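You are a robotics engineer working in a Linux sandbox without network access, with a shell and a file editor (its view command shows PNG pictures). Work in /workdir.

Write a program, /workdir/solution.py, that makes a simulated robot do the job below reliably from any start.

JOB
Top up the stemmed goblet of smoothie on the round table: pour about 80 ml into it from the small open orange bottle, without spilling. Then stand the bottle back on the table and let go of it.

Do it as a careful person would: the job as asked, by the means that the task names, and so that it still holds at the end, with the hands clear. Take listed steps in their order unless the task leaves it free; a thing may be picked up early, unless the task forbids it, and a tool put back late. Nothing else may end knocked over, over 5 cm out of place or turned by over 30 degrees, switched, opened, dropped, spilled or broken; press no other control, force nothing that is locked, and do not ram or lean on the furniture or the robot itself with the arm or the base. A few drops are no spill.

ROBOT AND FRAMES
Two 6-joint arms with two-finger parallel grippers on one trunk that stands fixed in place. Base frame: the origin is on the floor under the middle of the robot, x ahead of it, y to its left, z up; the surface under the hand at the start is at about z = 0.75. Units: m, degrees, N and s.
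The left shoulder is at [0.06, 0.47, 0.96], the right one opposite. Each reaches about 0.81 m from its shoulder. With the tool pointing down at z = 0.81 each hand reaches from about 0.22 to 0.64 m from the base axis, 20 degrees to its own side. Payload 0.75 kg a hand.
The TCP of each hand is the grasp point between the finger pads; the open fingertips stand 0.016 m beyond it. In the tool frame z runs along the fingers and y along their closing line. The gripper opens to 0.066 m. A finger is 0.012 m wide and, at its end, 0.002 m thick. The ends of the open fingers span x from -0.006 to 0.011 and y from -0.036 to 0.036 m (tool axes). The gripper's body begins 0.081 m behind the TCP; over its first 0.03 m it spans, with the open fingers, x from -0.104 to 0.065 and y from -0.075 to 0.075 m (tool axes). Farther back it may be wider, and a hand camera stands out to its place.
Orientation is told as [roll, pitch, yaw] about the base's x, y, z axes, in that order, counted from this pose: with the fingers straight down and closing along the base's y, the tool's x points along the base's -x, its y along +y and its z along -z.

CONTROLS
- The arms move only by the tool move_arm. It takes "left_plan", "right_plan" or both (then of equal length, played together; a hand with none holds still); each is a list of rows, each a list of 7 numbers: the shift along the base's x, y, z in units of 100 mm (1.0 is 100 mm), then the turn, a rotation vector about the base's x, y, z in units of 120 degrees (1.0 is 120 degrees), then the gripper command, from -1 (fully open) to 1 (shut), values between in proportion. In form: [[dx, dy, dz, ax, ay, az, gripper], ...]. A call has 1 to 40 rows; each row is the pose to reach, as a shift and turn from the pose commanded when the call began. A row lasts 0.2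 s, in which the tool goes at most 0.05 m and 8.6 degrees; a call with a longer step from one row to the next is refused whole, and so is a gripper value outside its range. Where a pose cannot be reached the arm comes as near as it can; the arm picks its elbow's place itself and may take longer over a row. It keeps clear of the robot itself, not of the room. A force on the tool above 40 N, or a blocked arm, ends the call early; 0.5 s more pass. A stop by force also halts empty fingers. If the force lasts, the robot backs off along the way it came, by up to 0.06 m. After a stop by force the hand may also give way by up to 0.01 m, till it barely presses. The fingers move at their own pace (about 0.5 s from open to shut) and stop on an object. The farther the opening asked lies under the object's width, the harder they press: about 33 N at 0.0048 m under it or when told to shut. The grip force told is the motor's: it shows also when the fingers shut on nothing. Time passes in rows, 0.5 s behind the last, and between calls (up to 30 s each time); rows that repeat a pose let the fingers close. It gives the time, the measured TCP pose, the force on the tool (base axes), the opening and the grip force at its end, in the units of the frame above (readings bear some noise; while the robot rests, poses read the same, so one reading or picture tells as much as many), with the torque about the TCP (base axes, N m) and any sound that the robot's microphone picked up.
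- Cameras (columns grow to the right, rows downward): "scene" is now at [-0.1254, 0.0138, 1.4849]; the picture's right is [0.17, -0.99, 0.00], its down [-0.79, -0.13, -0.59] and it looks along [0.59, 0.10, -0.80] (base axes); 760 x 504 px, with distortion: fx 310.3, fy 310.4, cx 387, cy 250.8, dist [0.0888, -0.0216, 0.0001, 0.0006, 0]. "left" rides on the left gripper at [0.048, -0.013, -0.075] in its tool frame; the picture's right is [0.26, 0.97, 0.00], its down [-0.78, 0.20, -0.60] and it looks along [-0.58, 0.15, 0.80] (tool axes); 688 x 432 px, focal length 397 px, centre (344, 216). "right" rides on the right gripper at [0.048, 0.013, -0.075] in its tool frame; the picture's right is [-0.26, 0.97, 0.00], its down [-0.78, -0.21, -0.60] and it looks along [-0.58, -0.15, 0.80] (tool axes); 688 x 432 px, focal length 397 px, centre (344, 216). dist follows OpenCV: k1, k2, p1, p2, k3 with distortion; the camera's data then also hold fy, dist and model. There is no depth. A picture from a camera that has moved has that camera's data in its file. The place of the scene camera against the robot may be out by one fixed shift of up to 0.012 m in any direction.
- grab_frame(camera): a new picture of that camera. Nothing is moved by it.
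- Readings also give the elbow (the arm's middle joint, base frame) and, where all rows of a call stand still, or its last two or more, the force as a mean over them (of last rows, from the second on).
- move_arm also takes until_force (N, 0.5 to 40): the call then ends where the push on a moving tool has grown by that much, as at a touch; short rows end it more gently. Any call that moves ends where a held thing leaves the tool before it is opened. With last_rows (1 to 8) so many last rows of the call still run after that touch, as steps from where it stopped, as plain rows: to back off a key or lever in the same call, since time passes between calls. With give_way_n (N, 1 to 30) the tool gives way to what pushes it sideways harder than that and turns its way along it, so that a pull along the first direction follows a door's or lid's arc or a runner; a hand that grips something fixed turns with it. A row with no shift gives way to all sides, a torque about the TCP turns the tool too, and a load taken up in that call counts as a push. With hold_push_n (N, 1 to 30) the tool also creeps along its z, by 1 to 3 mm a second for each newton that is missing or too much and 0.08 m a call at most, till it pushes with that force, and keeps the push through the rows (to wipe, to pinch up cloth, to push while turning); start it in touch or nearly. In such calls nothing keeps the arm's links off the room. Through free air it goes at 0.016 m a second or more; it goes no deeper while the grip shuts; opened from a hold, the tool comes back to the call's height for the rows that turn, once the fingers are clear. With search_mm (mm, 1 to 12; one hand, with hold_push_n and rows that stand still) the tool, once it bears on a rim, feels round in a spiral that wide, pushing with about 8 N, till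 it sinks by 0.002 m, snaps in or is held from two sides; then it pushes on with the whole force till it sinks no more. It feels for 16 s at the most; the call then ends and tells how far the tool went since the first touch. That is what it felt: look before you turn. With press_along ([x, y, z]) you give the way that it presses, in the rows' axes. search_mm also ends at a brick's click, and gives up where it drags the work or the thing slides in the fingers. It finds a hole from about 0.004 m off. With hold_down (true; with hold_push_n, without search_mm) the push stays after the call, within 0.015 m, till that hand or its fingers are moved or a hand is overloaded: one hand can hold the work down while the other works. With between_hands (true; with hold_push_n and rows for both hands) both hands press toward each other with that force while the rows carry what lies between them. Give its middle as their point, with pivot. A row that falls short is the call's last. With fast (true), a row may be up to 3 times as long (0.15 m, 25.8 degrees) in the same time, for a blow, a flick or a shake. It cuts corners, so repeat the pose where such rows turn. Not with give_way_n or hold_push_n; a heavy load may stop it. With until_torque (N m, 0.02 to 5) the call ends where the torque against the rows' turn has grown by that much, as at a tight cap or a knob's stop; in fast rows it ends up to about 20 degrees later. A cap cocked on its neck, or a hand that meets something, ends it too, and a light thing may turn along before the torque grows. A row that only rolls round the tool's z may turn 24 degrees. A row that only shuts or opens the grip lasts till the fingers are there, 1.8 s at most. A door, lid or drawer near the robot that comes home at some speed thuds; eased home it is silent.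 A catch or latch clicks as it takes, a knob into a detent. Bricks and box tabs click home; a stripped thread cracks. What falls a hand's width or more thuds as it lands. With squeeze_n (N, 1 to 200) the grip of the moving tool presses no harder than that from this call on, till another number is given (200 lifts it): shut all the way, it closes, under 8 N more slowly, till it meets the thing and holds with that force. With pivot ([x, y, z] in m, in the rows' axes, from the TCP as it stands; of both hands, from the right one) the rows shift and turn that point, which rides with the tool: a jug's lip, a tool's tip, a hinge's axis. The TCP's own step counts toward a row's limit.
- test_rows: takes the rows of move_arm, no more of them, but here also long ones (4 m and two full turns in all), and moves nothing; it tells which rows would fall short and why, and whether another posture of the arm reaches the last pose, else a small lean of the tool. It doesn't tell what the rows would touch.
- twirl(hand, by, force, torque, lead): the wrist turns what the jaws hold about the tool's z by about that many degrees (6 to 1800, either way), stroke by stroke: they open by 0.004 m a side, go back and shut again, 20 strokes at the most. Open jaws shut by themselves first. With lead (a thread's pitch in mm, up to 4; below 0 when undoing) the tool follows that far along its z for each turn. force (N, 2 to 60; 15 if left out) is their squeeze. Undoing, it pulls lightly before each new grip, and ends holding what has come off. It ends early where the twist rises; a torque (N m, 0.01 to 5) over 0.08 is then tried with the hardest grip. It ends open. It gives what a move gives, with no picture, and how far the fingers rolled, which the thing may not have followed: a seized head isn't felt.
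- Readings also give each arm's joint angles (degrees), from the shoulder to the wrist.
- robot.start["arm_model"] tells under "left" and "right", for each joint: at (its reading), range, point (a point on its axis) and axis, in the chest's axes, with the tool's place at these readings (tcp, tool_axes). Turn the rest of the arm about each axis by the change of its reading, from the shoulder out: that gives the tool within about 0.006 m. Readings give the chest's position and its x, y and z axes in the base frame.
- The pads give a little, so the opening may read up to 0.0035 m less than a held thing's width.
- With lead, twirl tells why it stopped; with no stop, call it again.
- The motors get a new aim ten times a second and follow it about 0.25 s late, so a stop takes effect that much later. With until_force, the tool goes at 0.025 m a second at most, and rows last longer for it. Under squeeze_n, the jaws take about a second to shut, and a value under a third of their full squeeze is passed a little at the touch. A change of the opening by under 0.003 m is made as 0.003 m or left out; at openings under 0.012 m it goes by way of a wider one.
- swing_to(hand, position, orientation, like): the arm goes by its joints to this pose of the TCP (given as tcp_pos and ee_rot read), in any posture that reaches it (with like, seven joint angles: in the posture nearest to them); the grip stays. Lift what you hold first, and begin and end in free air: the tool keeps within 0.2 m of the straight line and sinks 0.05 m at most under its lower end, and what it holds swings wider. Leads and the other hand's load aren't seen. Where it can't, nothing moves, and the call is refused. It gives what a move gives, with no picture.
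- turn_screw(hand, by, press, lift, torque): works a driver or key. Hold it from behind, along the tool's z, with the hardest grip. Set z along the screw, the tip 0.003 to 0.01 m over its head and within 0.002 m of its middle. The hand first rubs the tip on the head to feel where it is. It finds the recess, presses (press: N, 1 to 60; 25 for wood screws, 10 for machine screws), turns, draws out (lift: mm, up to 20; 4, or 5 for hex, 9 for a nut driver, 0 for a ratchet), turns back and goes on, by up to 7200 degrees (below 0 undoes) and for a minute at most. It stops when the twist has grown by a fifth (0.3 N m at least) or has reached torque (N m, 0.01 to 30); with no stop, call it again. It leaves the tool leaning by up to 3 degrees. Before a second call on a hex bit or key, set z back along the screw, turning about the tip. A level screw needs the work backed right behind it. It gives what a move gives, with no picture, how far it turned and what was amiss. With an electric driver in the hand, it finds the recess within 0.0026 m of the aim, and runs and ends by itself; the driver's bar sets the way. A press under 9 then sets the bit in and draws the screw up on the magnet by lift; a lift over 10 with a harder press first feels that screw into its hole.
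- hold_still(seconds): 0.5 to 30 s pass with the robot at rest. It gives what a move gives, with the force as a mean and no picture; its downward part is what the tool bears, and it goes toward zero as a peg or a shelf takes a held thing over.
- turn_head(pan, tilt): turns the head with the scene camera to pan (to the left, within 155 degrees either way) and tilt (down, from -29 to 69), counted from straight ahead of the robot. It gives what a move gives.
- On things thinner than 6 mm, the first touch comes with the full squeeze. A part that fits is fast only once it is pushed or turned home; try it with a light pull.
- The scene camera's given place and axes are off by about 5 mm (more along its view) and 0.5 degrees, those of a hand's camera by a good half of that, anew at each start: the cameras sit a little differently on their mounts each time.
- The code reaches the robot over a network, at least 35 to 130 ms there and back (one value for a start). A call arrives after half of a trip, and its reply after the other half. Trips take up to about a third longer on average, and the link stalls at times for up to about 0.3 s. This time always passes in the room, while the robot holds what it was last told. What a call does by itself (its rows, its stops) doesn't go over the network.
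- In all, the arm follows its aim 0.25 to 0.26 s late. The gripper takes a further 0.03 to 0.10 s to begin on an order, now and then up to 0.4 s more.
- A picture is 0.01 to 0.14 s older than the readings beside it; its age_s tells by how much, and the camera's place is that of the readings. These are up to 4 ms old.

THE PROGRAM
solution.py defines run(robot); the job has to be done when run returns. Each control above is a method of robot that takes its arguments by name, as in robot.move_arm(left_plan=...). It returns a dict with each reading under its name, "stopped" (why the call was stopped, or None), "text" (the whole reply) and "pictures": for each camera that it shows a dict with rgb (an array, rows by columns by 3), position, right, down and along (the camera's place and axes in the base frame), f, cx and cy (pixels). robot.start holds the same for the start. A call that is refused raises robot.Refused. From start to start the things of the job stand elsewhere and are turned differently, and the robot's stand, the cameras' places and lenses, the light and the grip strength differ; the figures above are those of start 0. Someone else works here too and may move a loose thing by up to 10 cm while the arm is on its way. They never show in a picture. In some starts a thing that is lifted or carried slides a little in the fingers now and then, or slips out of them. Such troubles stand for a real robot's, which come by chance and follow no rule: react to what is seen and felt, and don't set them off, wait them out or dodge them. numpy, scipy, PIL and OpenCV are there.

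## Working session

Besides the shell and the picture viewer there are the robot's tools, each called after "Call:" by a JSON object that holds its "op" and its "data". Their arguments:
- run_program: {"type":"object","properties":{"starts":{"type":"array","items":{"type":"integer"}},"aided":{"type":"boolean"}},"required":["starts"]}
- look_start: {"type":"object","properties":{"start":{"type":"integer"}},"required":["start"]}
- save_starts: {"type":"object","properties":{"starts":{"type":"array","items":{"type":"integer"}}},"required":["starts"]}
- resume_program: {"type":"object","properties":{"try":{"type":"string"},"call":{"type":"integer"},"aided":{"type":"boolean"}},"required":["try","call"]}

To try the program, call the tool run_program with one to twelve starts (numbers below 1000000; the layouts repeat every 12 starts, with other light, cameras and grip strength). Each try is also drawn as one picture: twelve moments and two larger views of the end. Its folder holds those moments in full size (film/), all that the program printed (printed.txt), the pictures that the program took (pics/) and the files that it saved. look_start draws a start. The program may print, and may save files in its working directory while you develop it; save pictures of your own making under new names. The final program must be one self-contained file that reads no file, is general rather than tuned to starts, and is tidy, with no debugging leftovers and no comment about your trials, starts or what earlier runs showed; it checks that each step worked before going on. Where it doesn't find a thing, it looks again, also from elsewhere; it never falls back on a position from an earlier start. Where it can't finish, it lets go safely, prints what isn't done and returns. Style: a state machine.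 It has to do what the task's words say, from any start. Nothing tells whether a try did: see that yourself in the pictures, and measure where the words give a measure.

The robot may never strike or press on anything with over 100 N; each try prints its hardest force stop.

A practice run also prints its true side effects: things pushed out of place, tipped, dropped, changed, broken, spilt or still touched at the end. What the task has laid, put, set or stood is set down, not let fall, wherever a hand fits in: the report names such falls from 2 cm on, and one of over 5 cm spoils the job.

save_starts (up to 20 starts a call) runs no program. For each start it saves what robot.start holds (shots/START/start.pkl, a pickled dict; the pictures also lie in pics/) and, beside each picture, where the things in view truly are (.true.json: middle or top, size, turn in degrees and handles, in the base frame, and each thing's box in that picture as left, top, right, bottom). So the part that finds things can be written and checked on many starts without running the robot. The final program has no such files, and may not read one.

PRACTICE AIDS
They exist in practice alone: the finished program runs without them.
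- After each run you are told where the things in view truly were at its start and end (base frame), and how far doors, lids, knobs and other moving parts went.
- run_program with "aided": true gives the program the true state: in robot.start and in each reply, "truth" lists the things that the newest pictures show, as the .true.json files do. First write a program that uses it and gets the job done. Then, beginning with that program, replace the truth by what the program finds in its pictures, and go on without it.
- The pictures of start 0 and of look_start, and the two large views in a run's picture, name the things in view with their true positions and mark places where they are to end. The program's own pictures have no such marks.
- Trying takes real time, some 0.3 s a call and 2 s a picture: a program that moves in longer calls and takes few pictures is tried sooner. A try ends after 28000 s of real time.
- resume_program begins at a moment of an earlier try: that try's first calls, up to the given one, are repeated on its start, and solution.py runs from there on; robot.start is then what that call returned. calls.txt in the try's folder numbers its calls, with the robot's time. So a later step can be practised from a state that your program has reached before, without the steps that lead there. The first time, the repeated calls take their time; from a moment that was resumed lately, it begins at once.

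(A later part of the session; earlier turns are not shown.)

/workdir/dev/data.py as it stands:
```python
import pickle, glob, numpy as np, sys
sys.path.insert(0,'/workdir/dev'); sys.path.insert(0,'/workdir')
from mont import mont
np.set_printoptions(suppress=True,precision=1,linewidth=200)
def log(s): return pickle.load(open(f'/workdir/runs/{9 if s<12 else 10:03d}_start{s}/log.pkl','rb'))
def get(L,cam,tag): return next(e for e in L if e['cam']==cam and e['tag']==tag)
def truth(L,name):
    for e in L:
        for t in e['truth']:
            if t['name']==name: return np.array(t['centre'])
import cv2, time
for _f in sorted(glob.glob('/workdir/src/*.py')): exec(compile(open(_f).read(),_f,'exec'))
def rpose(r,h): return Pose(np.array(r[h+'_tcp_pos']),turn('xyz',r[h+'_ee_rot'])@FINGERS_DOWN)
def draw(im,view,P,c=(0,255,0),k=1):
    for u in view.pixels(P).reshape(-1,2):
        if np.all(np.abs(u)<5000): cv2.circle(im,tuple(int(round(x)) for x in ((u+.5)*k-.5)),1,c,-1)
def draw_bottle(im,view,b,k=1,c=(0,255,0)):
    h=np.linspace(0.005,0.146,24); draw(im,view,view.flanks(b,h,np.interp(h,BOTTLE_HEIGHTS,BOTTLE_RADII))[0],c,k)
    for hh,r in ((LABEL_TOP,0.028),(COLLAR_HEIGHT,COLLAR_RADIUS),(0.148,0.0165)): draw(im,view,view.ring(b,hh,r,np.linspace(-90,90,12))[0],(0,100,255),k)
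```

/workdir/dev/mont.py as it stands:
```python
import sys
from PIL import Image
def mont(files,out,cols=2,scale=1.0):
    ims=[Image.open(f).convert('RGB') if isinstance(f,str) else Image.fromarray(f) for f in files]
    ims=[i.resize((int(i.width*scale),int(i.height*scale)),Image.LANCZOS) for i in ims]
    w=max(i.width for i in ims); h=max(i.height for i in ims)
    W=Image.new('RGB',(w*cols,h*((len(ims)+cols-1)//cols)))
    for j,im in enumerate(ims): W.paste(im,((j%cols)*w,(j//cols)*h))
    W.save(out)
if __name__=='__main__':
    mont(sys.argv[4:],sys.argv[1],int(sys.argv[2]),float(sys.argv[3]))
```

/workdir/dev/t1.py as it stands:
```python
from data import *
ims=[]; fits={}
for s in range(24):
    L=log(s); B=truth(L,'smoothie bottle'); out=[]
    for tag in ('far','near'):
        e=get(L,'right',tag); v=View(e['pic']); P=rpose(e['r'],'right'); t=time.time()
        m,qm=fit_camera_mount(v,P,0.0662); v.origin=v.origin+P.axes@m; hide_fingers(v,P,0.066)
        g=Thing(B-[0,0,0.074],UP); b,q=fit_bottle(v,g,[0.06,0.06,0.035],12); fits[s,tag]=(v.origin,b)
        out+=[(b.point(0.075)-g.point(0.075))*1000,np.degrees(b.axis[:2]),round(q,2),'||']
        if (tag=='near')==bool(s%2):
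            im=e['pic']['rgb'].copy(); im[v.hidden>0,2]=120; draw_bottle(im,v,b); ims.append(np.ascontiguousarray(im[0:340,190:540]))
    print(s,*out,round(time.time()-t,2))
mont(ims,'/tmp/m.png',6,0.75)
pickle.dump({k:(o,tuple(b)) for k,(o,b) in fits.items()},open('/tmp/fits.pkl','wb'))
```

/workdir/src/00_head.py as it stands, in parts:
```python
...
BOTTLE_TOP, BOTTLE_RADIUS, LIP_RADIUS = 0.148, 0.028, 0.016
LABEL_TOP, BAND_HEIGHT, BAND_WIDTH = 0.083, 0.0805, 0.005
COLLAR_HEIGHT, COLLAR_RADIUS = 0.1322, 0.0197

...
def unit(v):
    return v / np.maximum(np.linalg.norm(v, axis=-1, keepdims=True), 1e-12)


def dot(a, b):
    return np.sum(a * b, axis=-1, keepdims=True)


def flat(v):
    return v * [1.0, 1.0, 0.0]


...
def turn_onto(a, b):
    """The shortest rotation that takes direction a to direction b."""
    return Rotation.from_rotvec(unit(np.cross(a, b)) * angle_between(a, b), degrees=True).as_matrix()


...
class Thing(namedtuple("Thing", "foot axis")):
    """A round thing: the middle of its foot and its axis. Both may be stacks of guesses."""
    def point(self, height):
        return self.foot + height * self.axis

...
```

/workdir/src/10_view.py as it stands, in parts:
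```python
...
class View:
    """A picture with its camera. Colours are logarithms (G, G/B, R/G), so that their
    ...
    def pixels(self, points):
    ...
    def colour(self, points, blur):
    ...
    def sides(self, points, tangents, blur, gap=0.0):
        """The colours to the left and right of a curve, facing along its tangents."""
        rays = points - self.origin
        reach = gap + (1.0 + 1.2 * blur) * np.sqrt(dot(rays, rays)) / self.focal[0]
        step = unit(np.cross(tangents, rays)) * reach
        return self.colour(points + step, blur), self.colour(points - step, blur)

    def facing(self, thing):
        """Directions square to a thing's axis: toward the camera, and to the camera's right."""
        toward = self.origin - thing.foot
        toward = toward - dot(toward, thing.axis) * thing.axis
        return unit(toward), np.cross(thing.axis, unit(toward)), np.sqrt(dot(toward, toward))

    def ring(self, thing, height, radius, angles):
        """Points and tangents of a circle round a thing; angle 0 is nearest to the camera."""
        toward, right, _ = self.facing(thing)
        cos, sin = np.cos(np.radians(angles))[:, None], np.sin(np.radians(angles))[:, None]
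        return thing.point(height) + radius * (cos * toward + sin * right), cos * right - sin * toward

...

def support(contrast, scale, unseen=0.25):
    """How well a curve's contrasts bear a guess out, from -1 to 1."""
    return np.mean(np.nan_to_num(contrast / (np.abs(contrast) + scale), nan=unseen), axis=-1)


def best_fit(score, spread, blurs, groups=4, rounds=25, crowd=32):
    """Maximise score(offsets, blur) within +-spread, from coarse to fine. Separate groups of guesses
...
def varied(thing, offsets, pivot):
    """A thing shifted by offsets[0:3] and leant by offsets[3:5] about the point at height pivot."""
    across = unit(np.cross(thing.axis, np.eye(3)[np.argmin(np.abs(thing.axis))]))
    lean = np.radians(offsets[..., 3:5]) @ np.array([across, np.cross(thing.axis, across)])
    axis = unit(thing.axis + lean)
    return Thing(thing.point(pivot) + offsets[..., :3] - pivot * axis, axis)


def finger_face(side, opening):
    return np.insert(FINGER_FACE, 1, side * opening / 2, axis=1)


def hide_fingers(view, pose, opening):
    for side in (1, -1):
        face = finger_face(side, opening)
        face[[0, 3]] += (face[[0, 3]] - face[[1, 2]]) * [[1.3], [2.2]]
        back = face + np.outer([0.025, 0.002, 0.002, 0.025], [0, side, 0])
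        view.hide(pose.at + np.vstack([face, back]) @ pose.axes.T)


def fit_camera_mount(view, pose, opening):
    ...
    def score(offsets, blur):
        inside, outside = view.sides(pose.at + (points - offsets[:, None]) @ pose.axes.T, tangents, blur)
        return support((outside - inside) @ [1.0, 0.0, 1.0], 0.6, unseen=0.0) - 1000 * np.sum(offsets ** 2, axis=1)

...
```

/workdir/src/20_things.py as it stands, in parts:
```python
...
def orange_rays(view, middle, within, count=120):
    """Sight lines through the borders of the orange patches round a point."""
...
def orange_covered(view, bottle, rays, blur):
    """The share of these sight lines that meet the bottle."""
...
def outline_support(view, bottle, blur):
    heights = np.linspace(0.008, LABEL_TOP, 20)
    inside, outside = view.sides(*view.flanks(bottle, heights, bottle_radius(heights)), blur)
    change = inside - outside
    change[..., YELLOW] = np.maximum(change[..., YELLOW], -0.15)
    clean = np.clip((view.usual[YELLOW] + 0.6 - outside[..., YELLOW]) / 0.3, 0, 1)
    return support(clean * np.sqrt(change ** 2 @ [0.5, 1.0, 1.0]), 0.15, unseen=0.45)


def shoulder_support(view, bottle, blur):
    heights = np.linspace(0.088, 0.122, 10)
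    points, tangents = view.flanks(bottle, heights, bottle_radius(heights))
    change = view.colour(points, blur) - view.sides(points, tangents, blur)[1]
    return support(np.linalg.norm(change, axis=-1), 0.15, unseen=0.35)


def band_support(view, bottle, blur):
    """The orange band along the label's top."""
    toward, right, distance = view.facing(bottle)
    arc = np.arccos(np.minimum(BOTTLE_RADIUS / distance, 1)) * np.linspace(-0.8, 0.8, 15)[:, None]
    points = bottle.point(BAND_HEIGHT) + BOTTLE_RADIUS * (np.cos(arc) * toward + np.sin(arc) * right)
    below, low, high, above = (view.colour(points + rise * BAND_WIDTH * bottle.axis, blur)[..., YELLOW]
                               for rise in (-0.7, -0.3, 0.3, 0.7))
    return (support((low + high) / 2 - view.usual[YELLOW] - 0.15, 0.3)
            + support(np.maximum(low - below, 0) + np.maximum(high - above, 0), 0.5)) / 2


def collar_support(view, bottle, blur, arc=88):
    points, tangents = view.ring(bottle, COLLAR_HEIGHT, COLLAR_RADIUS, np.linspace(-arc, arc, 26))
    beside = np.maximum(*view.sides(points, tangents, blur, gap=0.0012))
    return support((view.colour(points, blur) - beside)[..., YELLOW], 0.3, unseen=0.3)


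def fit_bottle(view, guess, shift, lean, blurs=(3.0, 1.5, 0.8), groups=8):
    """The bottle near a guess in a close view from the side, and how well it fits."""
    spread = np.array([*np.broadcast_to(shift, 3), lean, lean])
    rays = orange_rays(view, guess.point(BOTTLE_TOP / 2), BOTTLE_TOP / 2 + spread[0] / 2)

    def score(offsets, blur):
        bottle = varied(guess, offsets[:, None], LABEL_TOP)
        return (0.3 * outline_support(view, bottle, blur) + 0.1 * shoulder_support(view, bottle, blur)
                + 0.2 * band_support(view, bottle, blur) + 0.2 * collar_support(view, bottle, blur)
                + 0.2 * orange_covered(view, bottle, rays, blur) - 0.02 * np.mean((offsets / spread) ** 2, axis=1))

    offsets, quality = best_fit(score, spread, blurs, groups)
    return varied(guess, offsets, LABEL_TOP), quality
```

```bash
cd /workdir; sed -i 's/^LABEL_TOP, BAND_HEIGHT, BAND_WIDTH = .*/LABEL_TOP, BAND_HEIGHT, BAND_WIDTH = 0.083, 0.0803, 0.0056/; s/^BOTTLE_RADII = .*/BOTTLE_RADII = [0.024, 0.028, 0.028, 0.0265, 0.0214, 0.0167, 0.0165, 0.0165]/; s/0.1322, 0.0197/0.1322, 0.0195/' src/00_head.py
python3 - <<'EOF'
s=open('src/20_things.py').read()
a=s.index("def fit_bottle")
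s=s[:a]+'''def fit_bottle(view, guess, shift, lean):
    """The bottle near a guess in a close view from the side, and how well it fits."""
    rays = orange_rays(view, guess.point(BOTTLE_TOP / 2), BOTTLE_TOP / 2 + np.max(shift) / 2)

    def score(bottle, blur):
        leaning = np.linalg.norm(bottle.axis[:, 0] - guess.axis, axis=-1) / np.radians(lean)
        return (0.3 * outline_support(view, bottle, blur) + 0.1 * shoulder_support(view, bottle, blur)
                + 0.2 * band_support(view, bottle, blur) + 0.2 * collar_support(view, bottle, blur)
                + 0.2 * orange_covered(view, bottle, rays, blur) - 0.015 * leaning ** 2)

    return fit_thing(view, score, guess, LABEL_TOP, shift, lean)


'''
s=s.replace("unseen=0.45)","unseen=0.35 / blur)").replace("unseen=0.35)","unseen=0.25 / blur)").replace("unseen=0.3)","unseen=0.2 / blur)")
s=s.replace("- 0.15, 0.3)","- 0.15, 0.3, unseen=0.15 / blur)").replace("above, 0), 0.5))","above, 0), 0.5, unseen=0.15 / blur))")
open('src/20_things.py','w').write(s)
s=open('src/10_view.py').read()
a=s.index("def finger_face")
s=s[:a]+'''def fit_thing(view, score, guess, pivot, shift, lean):
    """The pose within shift and lean of a guess that maximises score(thing, blur), and that score.
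    A second pass searches anew round the best pose, mostly along the line of sight."""
    offsets, _ = best_fit(lambda tried, blur: score(varied(guess, tried[:, None], pivot), blur),
                          [*np.broadcast_to(shift, 3), lean, lean], (4.0, 2.0), groups=8)
    rough = varied(guess, offsets, pivot)
    sight = rough.point(pivot) - view.origin
    stretch = np.diag([0.003, 0.003, 0.003, 5.0, 5.0])
    stretch[:3, :3] += 0.15 * np.outer(unit(sight), sight)
    offsets, quality = best_fit(lambda tried, blur: score(varied(rough, tried[:, None] @ stretch, pivot), blur),
                                np.ones(5), (1.3, 0.8), groups=6)
    return varied(rough, offsets @ stretch, pivot), quality


'''+s[a:]
s=s.replace("def support(contrast, scale, unseen=0.25)","def support(contrast, scale, unseen=0.0)").replace("0.6, unseen=0.0)","0.6)")
open('src/10_view.py','w').write(s)
s=open('dev/t1.py').read()
s=s.replace("b,q=fit_bottle(v,g,[0.06,0.06,0.035],12)","b,q=fit_bottle(v,g,[0.06,0.06,0.035],12) if tag=='far' else fit_bottle(v,b,0.025,8)")
open('dev/t1.py','w').write(s)
EOF
python3 dev/t1.py
```

```text
0 [-9.8  4.6  3.2] [1.8 0.2] 0.75 || [-10.3   2.1   3.5] [1.7 0.2] 0.67 || 1.11
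1 [ -7.7   9.7 -10. ] [4.6 2. ] 0.62 || [-9.  13.2 -6.9] [3.4 0.5] 0.62 || 1.05
2 [-11.7  10.3  14.2] [ 2.  -1.5] 0.61 || [-13.9   9.5  13.9] [ 1.7 -2.6] 0.63 || 1.04
3 [-6.1 12.8  7. ] [-1.7  2.6] 0.64 || [-6.1  9.4  8.7] [-3.6  2.1] 0.62 || 1.08
4 [ 3.  -0.2  3.8] [2.2 1.1] 0.62 || [ 4.5  2.2 10. ] [2.3 2.3] 0.58 || 1.04
5 [-2.5  7.1 -9.5] [-0.1  1.2] 0.72 || [-5.9  6.2 -5.6] [0.3 0.7] 0.66 || 1.08
6 [-2.9  4.7 -6.5] [2.6 1.7] 0.63 || [-6.2  1.8 -5.6] [2.5 2.1] 0.65 || 1.07
7 [1.2 1.7 1.5] [ 2.  -0.4] 0.65 || [2.6 4.1 2.4] [-0.1 -1.3] 0.63 || 1.05
8 [-4.5 18.4 -8.3] [-1.9  5.2] 0.58 || [-4.5 24.1 -4.1] [-2.6  0.7] 0.53 || 1.06
9 [ 26.7 -30.2  12.2] [ 3.1 -4.6] 0.65 || [ 37.7 -24.7  21. ] [-3.6 -8.7] 0.55 || 1.06
10 [-16.7  16.5   9.6] [-1.7 -0.4] 0.61 || [-18.8  12.9   9.2] [-2.3 -0.6] 0.56 || 1.05
11 [16.7 17.7  1.9] [-1.3  3.8] 0.64 || [ 6.8  7.6 -0.9] [-3.9  0.5] 0.66 || 1.04
12 [-8.8  4.9  2.8] [ 1.8 -0. ] 0.72 || [-10.    2.6   4. ] [ 2.  -0.2] 0.68 || 1.02
13 [ -8.3   9.  -10.9] [5.5 3.1] 0.64 || [-11.5  10.   -8.7] [5.1 2.2] 0.67 || 1.06
14 [-11.6  10.1  13.6] [ 1.4 -1.9] 0.61 || [-12.9   9.1  13.1] [ 1.5 -2.8] 0.61 || 1.03
15 [-8.7 10.2  3.3] [-2.4  3. ] 0.64 || [-6.2  9.2  7.5] [-4.   2.3] 0.65 || 1.04
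16 [3.1 0.  3.6] [ 0.6 -0.4] 0.62 || [3.9 1.2 5.9] [-0.8 -1.5] 0.64 || 1.07
17 [ -0.7  13.1 -10.8] [0.  0.6] 0.71 || [-5.4  7.  -5.8] [0.1 0.5] 0.67 || 1.09
18 [-5.4  0.7 -5.3] [2.4 2.1] 0.63 || [-3.1  4.8 -2.5] [0.6 0.5] 0.64 || 1.1
19 [ 2.   1.3 -1. ] [1.2 0. ] 0.65 || [2.2 2.9 1.2] [ 0.8 -0.8] 0.61 || 1.07
20 [  2.8  39.9 -10.8] [-2.6  6.1] 0.57 || [-1.7 38.1 -2.7] [-2.7  0.4] 0.49 || 1.12
21 [ 42.8 -18.8  18.8] [ 3.3 -7.6] 0.58 || [ 38.1 -24.   21.6] [-3.7 -8.7] 0.57 || 1.1
22 [-16.8  16.   10.1] [-1.4  0.2] 0.61 || [-18.7  13.3   9. ] [-2.6 -0.8] 0.53 || 1.14
23 [ 5.3  7.4 -4.1] [-5.   0.2] 0.64 || [13.1 13.3 -0.8] [-4. -0.] 0.67 || 1.08
```

```bash
cd /workdir; cat > dev/t3.py <<'EOF'
from data import *
F=pickle.load(open('/tmp/fits.pkl','rb')); ims=[]
def one(b): return Thing(b.foot[None,None],b.axis[None,None])
for s,tag in ((20,'far'),(21,'far'),(11,'far'),(23,'near'),(17,'far'),(4,'near')):
    o,b=F[s,tag]; b=Thing(*b)
    e=get(log(s),'right',tag); v=View(e['pic']); v.origin=o; hide_fingers(v,rpose(e['r'],'right'),0.066)
    im=cv2.resize(e['pic']['rgb'],None,fx=1.4,fy=1.4); draw_bottle(im,v,b,1.4)
    rays=orange_rays(v,b.point(0.074),0.1); draw(im,v,v.origin+rays,(255,0,255),1.4)
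    print(s,[round(float(f(v,one(b),0.8)[0]),2) for f in (outline_support,shoulder_support,band_support,collar_support)],orange_covered(v,one(b),rays,0.8).round(2).tolist())
    x=int(v.pixels(b.point(0.08))[0]*1.4)-220; ims.append(np.ascontiguousarray(im[0:480,max(x,0):x+440]))
mont(ims,'/tmp/m.png',3,1)
EOF
python3 dev/t3.py
```

```text
20 [0.48, 0.25, 0.36, 0.66] [1.0]
21 [0.59, 0.49, 0.33, 0.6] [0.92]
11 [0.75, 0.55, 0.31, 0.6] [0.95]
23 [0.68, 0.49, 0.48, 0.6] [0.99]
17 [0.73, 0.56, 0.57, 0.6] [1.0]
4 [0.64, 0.56, 0.21, 0.49] [0.98]
```

View /tmp/m.png

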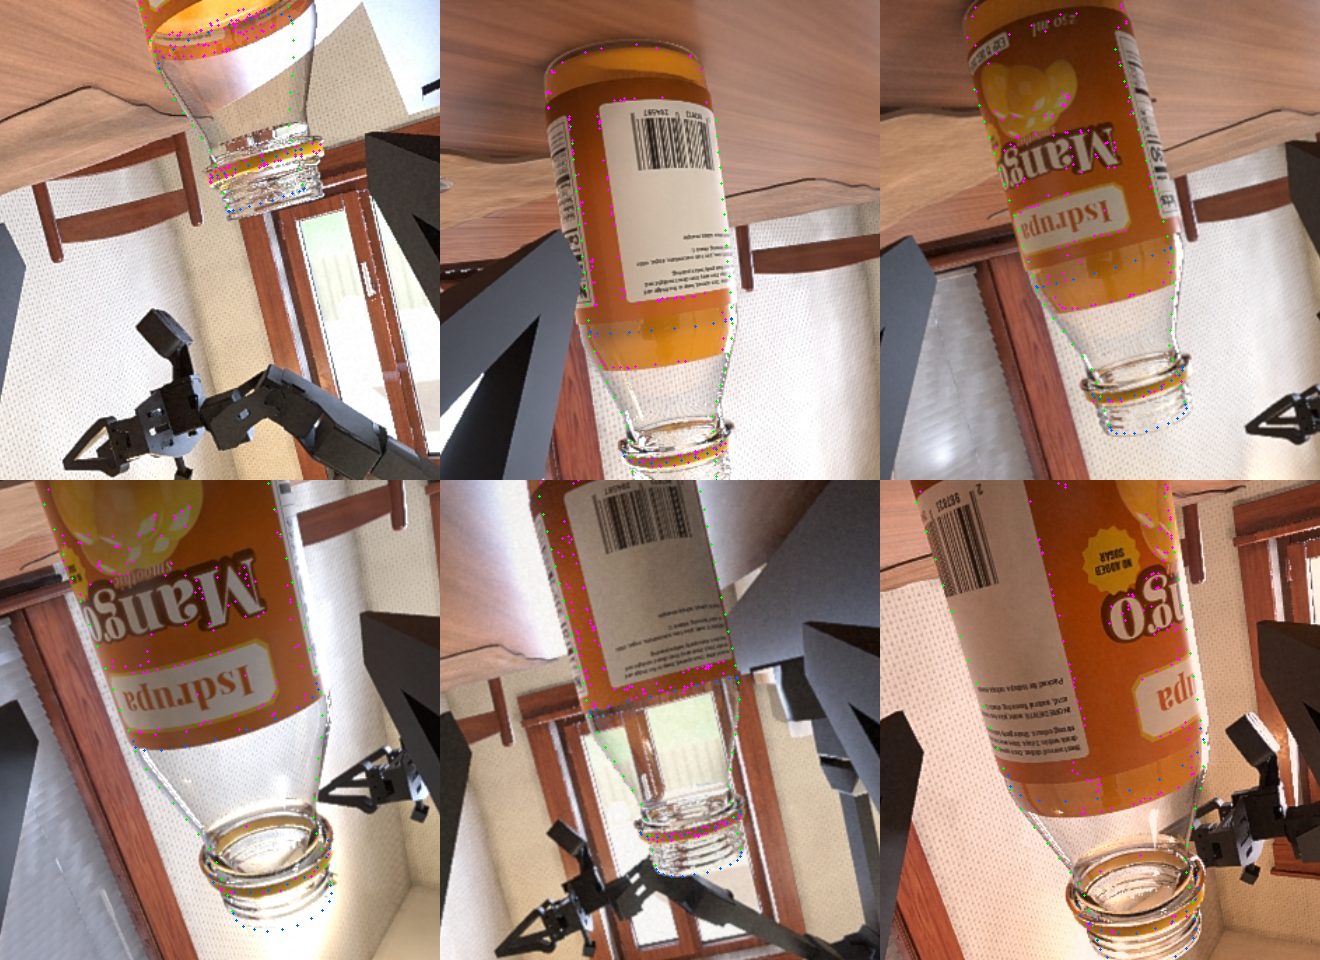

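```bash
cd /workdir; cat > dev/t4.py <<'EOF'
from data import *
F=pickle.load(open('/tmp/fits.pkl','rb')); T=[]
ang=np.arange(0,360,0.25); hs=np.arange(0.095,0,-0.000125)
for s,tag in ((0,'far'),(12,'far'),(13,'far'),(15,'far'),(18,'far'),(23,'far'),(11,'near'),(14,'far'),(16,'far'),(4,'far'),(7,'far'),(19,'far'),(22,'far'),(5,'far'),(9,'far')):
    o,b=F[s,tag]; b=Thing(*b); L=log(s)
    e=get(L,'right',tag); v=View(e['pic']); v.origin=o; hide_fingers(v,rpose(e['r'],'right'),0.066)
    yaw=[t for t in e['truth'] if 'bottle' in t['name']][0]['yaw']
    R=turn_onto(UP,b.axis); a=np.radians(ang+yaw); n=np.c_[np.cos(a),np.sin(a),0*a]@R.T
    P=b.foot+hs[:,None,None]*b.axis+0.028*n
    uv=v.pixels(P).astype('f4'); im=cv2.remap(e['pic']['rgb'].astype('f4'),uv,None,cv2.INTER_LINEAR)
    w=np.clip(dot(unit(flat(o-P)),n)[...,0]-0.35,0,1)**3*np.isfinite(v.colour(P,0.8)[...,0])
    im*=150/np.average(im[...,0],weights=w)
    T.append([im,w])
A=T[0][0]*T[0][1][...,None]; W=T[0][1].copy()
for im,w in T[1:]:
    M=A/(W[...,None]+1e-9); f=lambda x:(x[::4,:,2]+12)/(x[::4,:,0]+12)
    fm,fi=f(M),f(im)
    def cost(k):
        ww=np.minimum(np.roll(w[::4],k,1),W[::4]); return (ww*(np.roll(fi,k,1)-fm)**2).sum()/(ww.sum()+1e-9)
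    k=min(range(-32,33),key=cost); print(k/4,end=' ')
    A+=np.roll(im*w[...,None],k,1); W+=np.roll(w,k,1)
im=np.uint8(np.clip(A/(W[...,None]+1e-9)*1.3,0,255))
for k in range(0,360,10): cv2.line(im,(k*4,0),(k*4,12),(0,255,0)); cv2.putText(im,str(k),(k*4-10,24),0,.35,(0,255,0)); im[::8,k*4]=(0,255,0)
for k in range(0,95,5): y=(95-k)*8; cv2.putText(im,str(k),(2,y+4),0,.35,(0,255,0)); im[min(y,759),::8]=(0,255,0)
mont([im],'/tmp/m.png',1)
EOF
python3 dev/t4.py
```

```text
4.25 8.0 6.5 8.0 8.0 8.0 8.0 8.0 8.0 8.0 8.0 5.5 5.25 8.0 
```

View /tmp/m.png

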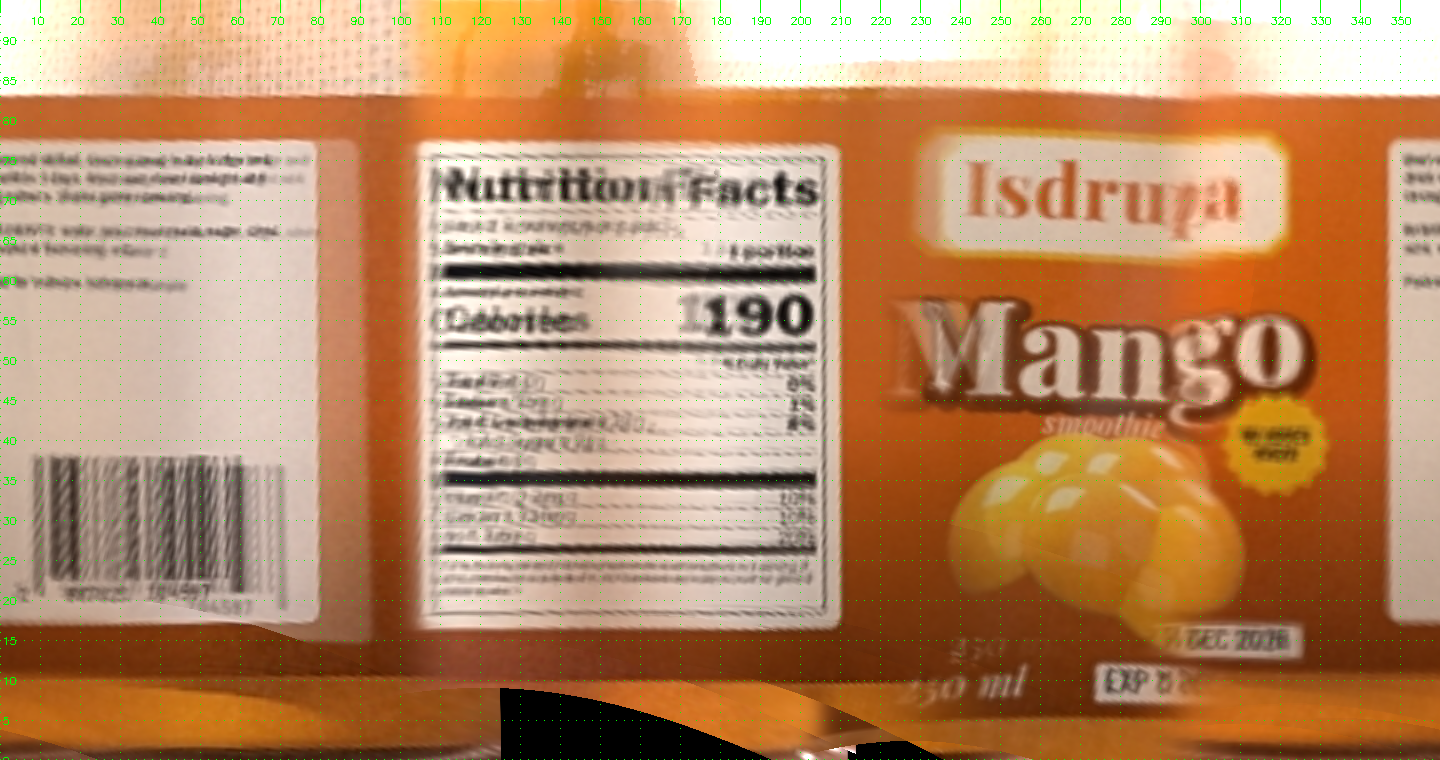

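```bash
cd /workdir; python3 - <<'EOF'
s=open('src/00_head.py').read()
s=s.replace("COLLAR_HEIGHT, COLLAR_RADIUS =","""LABEL_PANELS = [[-13, 79, 0.0172, 0.0774], [104, 210, 0.0172, 0.0774], [235, 321, 0.063, 0.0774]]  # angles, heights
COLLAR_HEIGHT, COLLAR_RADIUS =""")
open('src/00_head.py','w').write(s)
s=open('src/10_view.py').read()
a=s.index("def fit_thing"); e=s.index("def finger_face")
s=s[:a]+'''def fit_roughly(score, guess, pivot, shift, lean, extra=0.0):
    """The pose near a guess, and one more number within +-extra, that maximise score(thing, number, blur)."""
    offsets, _ = best_fit(lambda tried, blur: score(varied(guess, tried[:, None], pivot), tried[:, None, 5:], blur),
                          [*np.broadcast_to(shift, 3), lean, lean, extra], (4.0, 2.0), groups=8)
    return varied(guess, offsets, pivot), offsets[5]


def fit_finely(score, guess, pivot, eye, lean, extra=0.0):
    """As fit_roughly, for a guess that is off mainly along the line of sight; gives the score too."""
    sight = guess.point(pivot) - eye
    stretch = np.diag([0.003, 0.003, 0.003, lean, lean, extra])
    stretch[:3, :3] += 0.15 * np.outer(unit(sight), sight)

    def stretched(tried, blur):
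        tried = tried[:, None] @ stretch
        return score(varied(guess, tried, pivot), tried[..., 5:], blur)

    offsets, quality = best_fit(stretched, np.ones(6), (3.0, 1.5, 0.8), groups=5)
    offsets = offsets @ stretch
    return varied(guess, offsets, pivot), offsets[5], quality


'''+s[e:]
open('src/10_view.py','w').write(s)
s=open('src/20_things.py').read()
a=s.index("def fit_bottle")
s=s[:a]+'''def label_support(view, bottle, spin, blur):
    """The borders of the label's white panels, with the label's angle spin facing the camera."""
    places, ways = [], []
    for left, right, low, high in LABEL_PANELS:
        corners = np.array([[left, low], [right, low], [right, high], [left, high], [left, low]])
        for a, b in zip(corners, corners[1:]):
            count = 8 if a[1] == b[1] else int((high - low) / 0.005)
            places += [a + (b - a) * (i + 1) / (count + 1) for i in range(count)]
            ways += [np.sign(b - a)] * count
    places, ways = np.array(places), np.array(ways)
    toward, right, _ = view.facing(bottle)
    angles = np.radians(places[:, :1] - spin)
    outward = np.cos(angles) * toward + np.sin(angles) * right
    points = bottle.point(places[:, 1:]) + BOTTLE_RADIUS * outward
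    inside, outside = view.sides(points, ways[:, :1] * np.cross(bottle.axis, outward) + ways[:, 1:] * bottle.axis, blur)
    change = (outside - inside) @ [0.0, 1.0, 1.0]
    weight = np.clip(dot(outward, unit(view.origin - points))[..., 0] / 0.5, 0, 1) * np.isfinite(change)
    return np.nansum(weight * change / (np.abs(change) + 0.7), axis=-1) / (weight.sum(axis=-1) + 5)


def fit_bottle(view, guess, shift, lean):
    """The bottle near a guess in a close view from the side, and how well it fits."""
    rays = orange_rays(view, guess.point(BOTTLE_TOP / 2), BOTTLE_TOP / 2 + np.max(shift) / 2)

    def by_shape(bottle, _, blur):
        leaning = np.linalg.norm(bottle.axis[:, 0] - guess.axis, axis=-1) / np.radians(lean)
        return (0.3 * outline_support(view, bottle, blur) + 0.1 * shoulder_support(view, bottle, blur)
                + 0.2 * band_support(view, bottle, blur) + 0.2 * collar_support(view, bottle, blur)
                + 0.2 * orange_covered(view, bottle, rays, blur) - 0.015 * leaning ** 2)

    def with_label(bottle, turned, blur):
        return 0.7 * by_shape(bottle, turned, blur) + 0.3 * label_support(view, bottle, spin + turned, blur)

    rough, _ = fit_roughly(by_shape, guess, LABEL_TOP, shift, lean)
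    spins = np.arange(0.0, 360.0, 3.0)
    spin = spins[np.argmax(label_support(view, rough, spins[:, None, None], 6.0))]
    bottle, turned, quality = fit_finely(with_label, rough, LABEL_TOP, view.origin, 6.0, 20.0)
    global SPIN; SPIN = spin + turned
    return bottle, quality


'''
open('src/20_things.py','w').write(s)
s=open('dev/t1.py').read()
s=s.replace("round(q,2),'||'","round(q,2),round((SPIN+[t for t in e['truth'] if 'bottle' in t['name']][0]['yaw']-np.degrees(np.arctan2(*(v.origin-b.foot)[1::-1]))+180)%360-180),'||'").replace("(v.origin,b)","(v.origin,b,SPIN)").replace("{k:(o,tuple(b)) for k,(o,b) in","{k:(o,tuple(b),sp) for k,(o,b,sp) in")
open('dev/t1.py','w').write(s)
EOF
python3 dev/t1.py; cat > dev/t2.py <<'EOF'
from data import *
import data
F=pickle.load(open('/tmp/fits.pkl','rb')); S=[]
for (s,tag),(o,b,sp) in F.items():
    if s%12 not in (8,9) and (tag=='far' or s%2):
        e=get(log(s),'right',tag); v=View(e['pic']); v.origin=o; hide_fingers(v,rpose(e['r'],'right'),0.066); S.append([v,Thing(*b),sp])
def one(b): return Thing(b.foot[None,None],b.axis[None,None])
for it in range(4):
    for P in LABEL_PANELS:
        for i in range(4):
            xs=P[i]+np.linspace(-1,1,21)*(5 if i<2 else 0.002); sc=[]
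            for x in xs:
                P[i]=x; sc.append(np.mean([label_support(v,b,sp,1.5) for v,b,sp in S]))
            P[i]=round(float(xs[np.argmax(sc)]),4)
    print(LABEL_PANELS,max(sc))
    Q=[]
    for x in S: x[1],q=fit_bottle(x[0],x[1],0.005,8); x[2]=data.SPIN; Q.append(q); x[0].blurred={}
    print(np.mean(Q))
EOF
python3 dev/t2.py
```

```text
Traceback (most recent call last):
  File "/workdir/dev/t1.py", line 8, in <module>
    g=Thing(B-[0,0,0.074],UP); b,q=fit_bottle(v,g,[0.06,0.06,0.035],12) if tag=='far' else fit_bottle(v,b,0.025,8); fits[s,tag]=(v.origin,b,SPIN)
                                                                                                                                            ^^^^
NameError: name 'SPIN' is not defined
Traceback (most recent call last):
  File "/workdir/dev/t2.py", line 4, in <module>
    for (s,tag),(o,b,sp) in F.items():
                ^^^^^^^^
ValueError: not enough values to unpack (expected 3, got 2)
```

```bash
cd /workdir; sed -i 's/SPIN/data.SPIN/g; s/^from data import \*/from data import *\nimport data/' dev/t1.py; python3 dev/t1.py; python3 dev/t2.py
```

```text
0 [-9.9  1.9  2.5] [1.8 1.8] 0.62 -115 || [-10.2   3.2   4.1] [ 1.6 -0.3] 0.62 4 || 1.55
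1 [-7.3 10.9 -9.7] [4.2 1. ] 0.56 6 || [-8.8 13.7 -6.8] [ 3.2 -0.3] 0.54 6 || 1.6
2 [-11.6  10.4  14.2] [ 2.  -1.5] 0.58 7 || [-13.9   9.4  13.7] [ 1.5 -3.1] 0.58 6 || 1.54
3 [-9.5  8.5  5.2] [-1.   3.7] 0.59 6 || [-5.7 10.2  8.8] [-4.   1.1] 0.54 8 || 1.61
4 [3.7 0.8 4.1] [1.8 0.4] 0.59 7 || [ 2.1 -1.1  4.9] [ 0.7 -0.1] 0.59 9 || 1.53
5 [-2.3  7.1 -9.5] [-0.6  1.1] 0.62 126 || [-5.6  7.2 -5. ] [-0.1  0.2] 0.57 124 || 1.64
6 [-2.8  4.8 -6.4] [2.6 1.9] 0.59 8 || [-3.3  4.7 -3.2] [1.  0.8] 0.58 9 || 1.61
7 [1.1 1.7 1.5] [ 2.2 -0.2] 0.61 7 || [2.9 4.8 3.1] [-0.  -1.7] 0.56 9 || 1.6
8 [  2.2  35.4 -10.5] [-2.6  5.6] 0.41 164 || [-0.8 34.9 -3.9] [-2.3  1. ] 0.39 -42 || 1.62
9 [ 26.7 -30.2  12.2] [ 3.3 -4.5] 0.61 6 || [ 37.7 -24.7  21. ] [-3.5 -8.6] 0.46 133 || 1.68
10 [-17.3  15.8   9.4] [-1.1  0.2] 0.56 123 || [-18.9  12.9   9.3] [-2.  -0.4] 0.51 124 || 1.7
11 [ 9.2  8.5 -1. ] [-4.6 -1.9] 0.49 -107 || [ 6.5  7.5 -0.8] [-3.6  0.5] 0.56 25 || 1.61
12 [-8.9  4.   2.6] [2.  0.4] 0.65 4 || [-10.    3.1   4.4] [ 2.1 -0.2] 0.62 3 || 1.63
13 [ -8.9   8.6 -11. ] [4.8 2.9] 0.59 7 || [-11.4  10.2  -8.7] [4.9 1.9] 0.59 5 || 1.64
14 [-11.1  11.2  14. ] [ 1.3 -2.6] 0.57 7 || [-12.8   9.3  13.3] [ 1.7 -2.6] 0.57 7 || 1.61
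15 [-9.2  9.3  3.1] [-2.2  3.4] 0.6 7 || [-6.3  9.1  7.3] [-3.9  2.1] 0.57 9 || 1.57
16 [3.1 0.  3.7] [1.3 0. ] 0.57 8 || [3.9 1.3 6.2] [-0.4 -1.4] 0.57 10 || 1.61
17 [  0.6   6.3 -12.2] [-1.5  4.6] 0.61 130 || [-5.1  8.6 -4.9] [-0.4 -0. ] 0.58 124 || 1.63
18 [-4.7  1.5 -5. ] [2.3 1.9] 0.59 8 || [-3.1  4.9 -2.5] [0.7 0.4] 0.55 -122 || 1.62
19 [ 3.4  2.1 -1. ] [2.4 0.4] 0.61 9 || [2.  2.7 1.2] [ 0.8 -1. ] 0.56 9 || 1.57
20 [  3.3  38.3 -10.5] [-2.9  5.9] 0.42 49 || [-0.8 50.6 -2.2] [-3.6  0.2] 0.37 137 || 1.53
21 [ 35.9 -23.3  15.5] [-0.8 -9.6] 0.49 130 || [ 36.3 -25.   20.3] [-2.9 -8.4] 0.48 132 || 1.5
22 [-16.8  15.9  10. ] [-1.5  0.2] 0.55 124 || [-19.2  12.8   8.7] [-2.  -0.2] 0.49 124 || 1.51
23 [ 5.   6.9 -4.4] [-3.7  0.7] 0.57 22 || [ 9.7 10.  -2.9] [-1.3  2. ] 0.57 14 || 1.47
[[-13.0, 83.0, 0.017, 0.0774], [104.0, 210.0, 0.0168, 0.0774], [236.5, 321.0, 0.0632, 0.0774]] 0.4451737551062018
0.5857417385009905
[[-13.0, 83.0, 0.017, 0.0774], [104.0, 210.0, 0.0166, 0.0774], [237.0, 321.0, 0.0632, 0.0774]] 0.45484494049290636
0.5844615674432548
[[-13.0, 83.5, 0.017, 0.0774], [104.0, 210.0, 0.0164, 0.0774], [237.0, 321.0, 0.0632, 0.0774]] 0.4546915082102684
0.5858629725646115
[[-13.0, 83.5, 0.017, 0.0774], [104.0, 210.0, 0.0164, 0.0774], [237.5, 321.0, 0.0632, 0.0774]] 0.4562936370248157
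0.5857734860929775
```

```bash
cd /workdir; sed -i 's/^LABEL_PANELS = .*/LABEL_PANELS = [[-16, 90, 0.0168, 0.0774], [104, 210, 0.0168, 0.0774], [236, 318, 0.0632, 0.0774]]  # angles, heights/' src/00_head.py;  python3 dev/t1.py | grep -E "^(0|5|9|10|11|17|18|21|22|23) "; python3 dev/t2.py | tail -2; sed -i 's/o,b=F/o,b,sp=F/; s/^for s,tag in .*/for s,tag in ((0,"far"),(21,"far"),(11,"far"),(23,"near"),(23,"far"),(11,"near")):/; s/; draw(im,v,v.origin+rays.*//' dev/t3.py; cat >> dev/data.py <<'EOF'
def draw_label(im,view,b,spin,k=1):
    for l,r,lo,hi in LABEL_PANELS:
        for a,h in [(a,h) for a in np.linspace(l,r,12) for h in (lo,hi)]+[(a,h) for a in (l,r) for h in np.arange(lo,hi,0.004)]:
            if np.cos(np.radians(a-spin))>0.3: draw(im,view,view.ring(b,h,0.028,np.array([a-spin]))[0],(255,0,255),k)
EOF
sed -i 's/draw_bottle(im,v,b,1.4)/draw_bottle(im,v,b,1.4); draw_label(im,v,b,sp,1.4)/' dev/t3.py; python3 dev/t3.py
```

```text
0 [-9.8  4.5  3.1] [ 1.7 -0. ] 0.68 -116 || [-10.4   2.5   3.7] [1.8 0.1] 0.61 3 || 1.58
5 [-2.3  7.2 -9.5] [-0.6  1.3] 0.62 125 || [-5.6  7.2 -5. ] [-0.2  0.3] 0.57 124 || 1.5
9 [ 26.8 -30.1  12.3] [ 3.3 -4.5] 0.57 5 || [ 37.7 -24.6  21. ] [-3.5 -8.6] 0.46 133 || 1.44
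10 [-16.7  16.4   9.6] [-1.4  0.1] 0.57 4 || [-18.9  12.9   9.3] [-2.  -0.4] 0.51 4 || 1.45
11 [ 9.   8.2 -1. ] [-4.6 -1.9] 0.52 22 || [ 6.3  7.4 -1. ] [-3.5  0.5] 0.55 22 || 1.48
17 [  0.6   6.7 -12.1] [-1.5  4.4] 0.61 130 || [-5.1  8.6 -4.9] [-0.4 -0. ] 0.58 124 || 1.49
18 [-4.7  1.5 -5. ] [2.2 1.9] 0.59 8 || [-3.1  4.9 -2.5] [0.6 0.4] 0.54 -111 || 1.49
21 [ 36.  -23.3  15.5] [-0.9 -9.7] 0.49 130 || [ 36.7 -24.6  20.6] [-3.1 -8.4] 0.48 132 || 1.65
22 [-16.2  16.2  10.1] [-1.1  0.2] 0.58 4 || [-18.9  13.1   9. ] [-2.3 -0.5] 0.49 5 || 1.71
23 [ 4.8  6.7 -4.4] [-3.7  0.5] 0.57 19 || [ 9.7  9.9 -2.9] [-1.5  2. ] 0.57 15 || 1.67
[[-16.0, 88.5, 0.0168, 0.0776], [97.5, 210.0, 0.016, 0.0774], [237.0, 317.5, 0.0632, 0.0774]] 0.46359212506966224
0.5889039977570334
0 [0.81, 0.68, 0.53, 0.66] [0.99]
21 [0.54, 0.5, 0.44, 0.5] [0.94]
11 [0.73, 0.45, 0.44, 0.34] [0.96]
23 [0.59, 0.53, 0.47, 0.59] [0.96]
23 [0.69, 0.45, 0.55, 0.49] [0.95]
11 [0.65, 0.55, 0.4, 0.62] [0.9]
```

View /tmp/m.png

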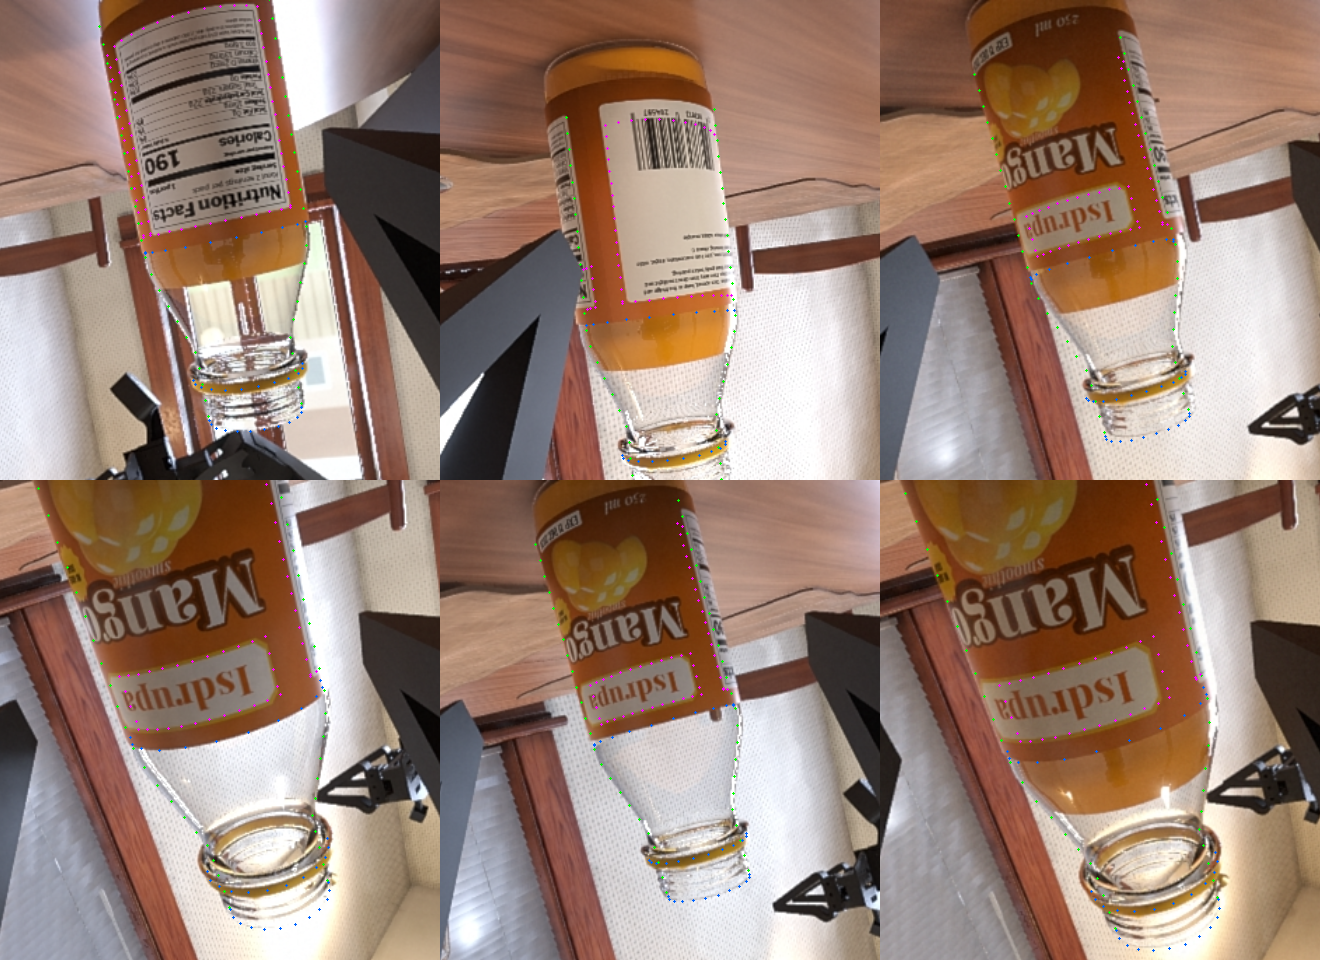

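```bash
cd /workdir; cat > dev/t4.py <<'EOF'
from data import *
F=pickle.load(open('/tmp/fits.pkl','rb')); T=[]
ang=np.arange(-90,330,0.3); hs=np.arange(0.087,0.056,-0.0003)
for s,tag in ((12,'far'),(13,'far'),(15,'far'),(18,'far'),(23,'far'),(11,'near'),(14,'far'),(19,'far'),(22,'far'),(9,'far')):
    o,b,_=F[s,tag]; b=Thing(*b); L=log(s)
    e=get(L,'right',tag); v=View(e['pic']); v.origin=o
    yaw=[t for t in e['truth'] if 'bottle' in t['name']][0]['yaw']
    R=turn_onto(UP,b.axis); a=np.radians(ang+yaw); n=np.c_[np.cos(a),np.sin(a),0*a]@R.T
    P=b.foot+hs[:,None,None]*b.axis+0.028*n
    uv=v.pixels(P).astype('f4'); im=cv2.remap(e['pic']['rgb'],uv,None,cv2.INTER_LINEAR)
    im[dot(unit(flat(o-P)),n)[...,0]<0.1]=0
    for k in range(-90,330,10): x=int((k+90)/.3); cv2.putText(im,str(k),(x-8,8),0,.3,(0,255,0)); im[::8,x]=(0,255,0)
    T.append(im)
mont(T,'/tmp/m.png',1)
EOF
python3 dev/t4.py
```

```text
(no output)
```

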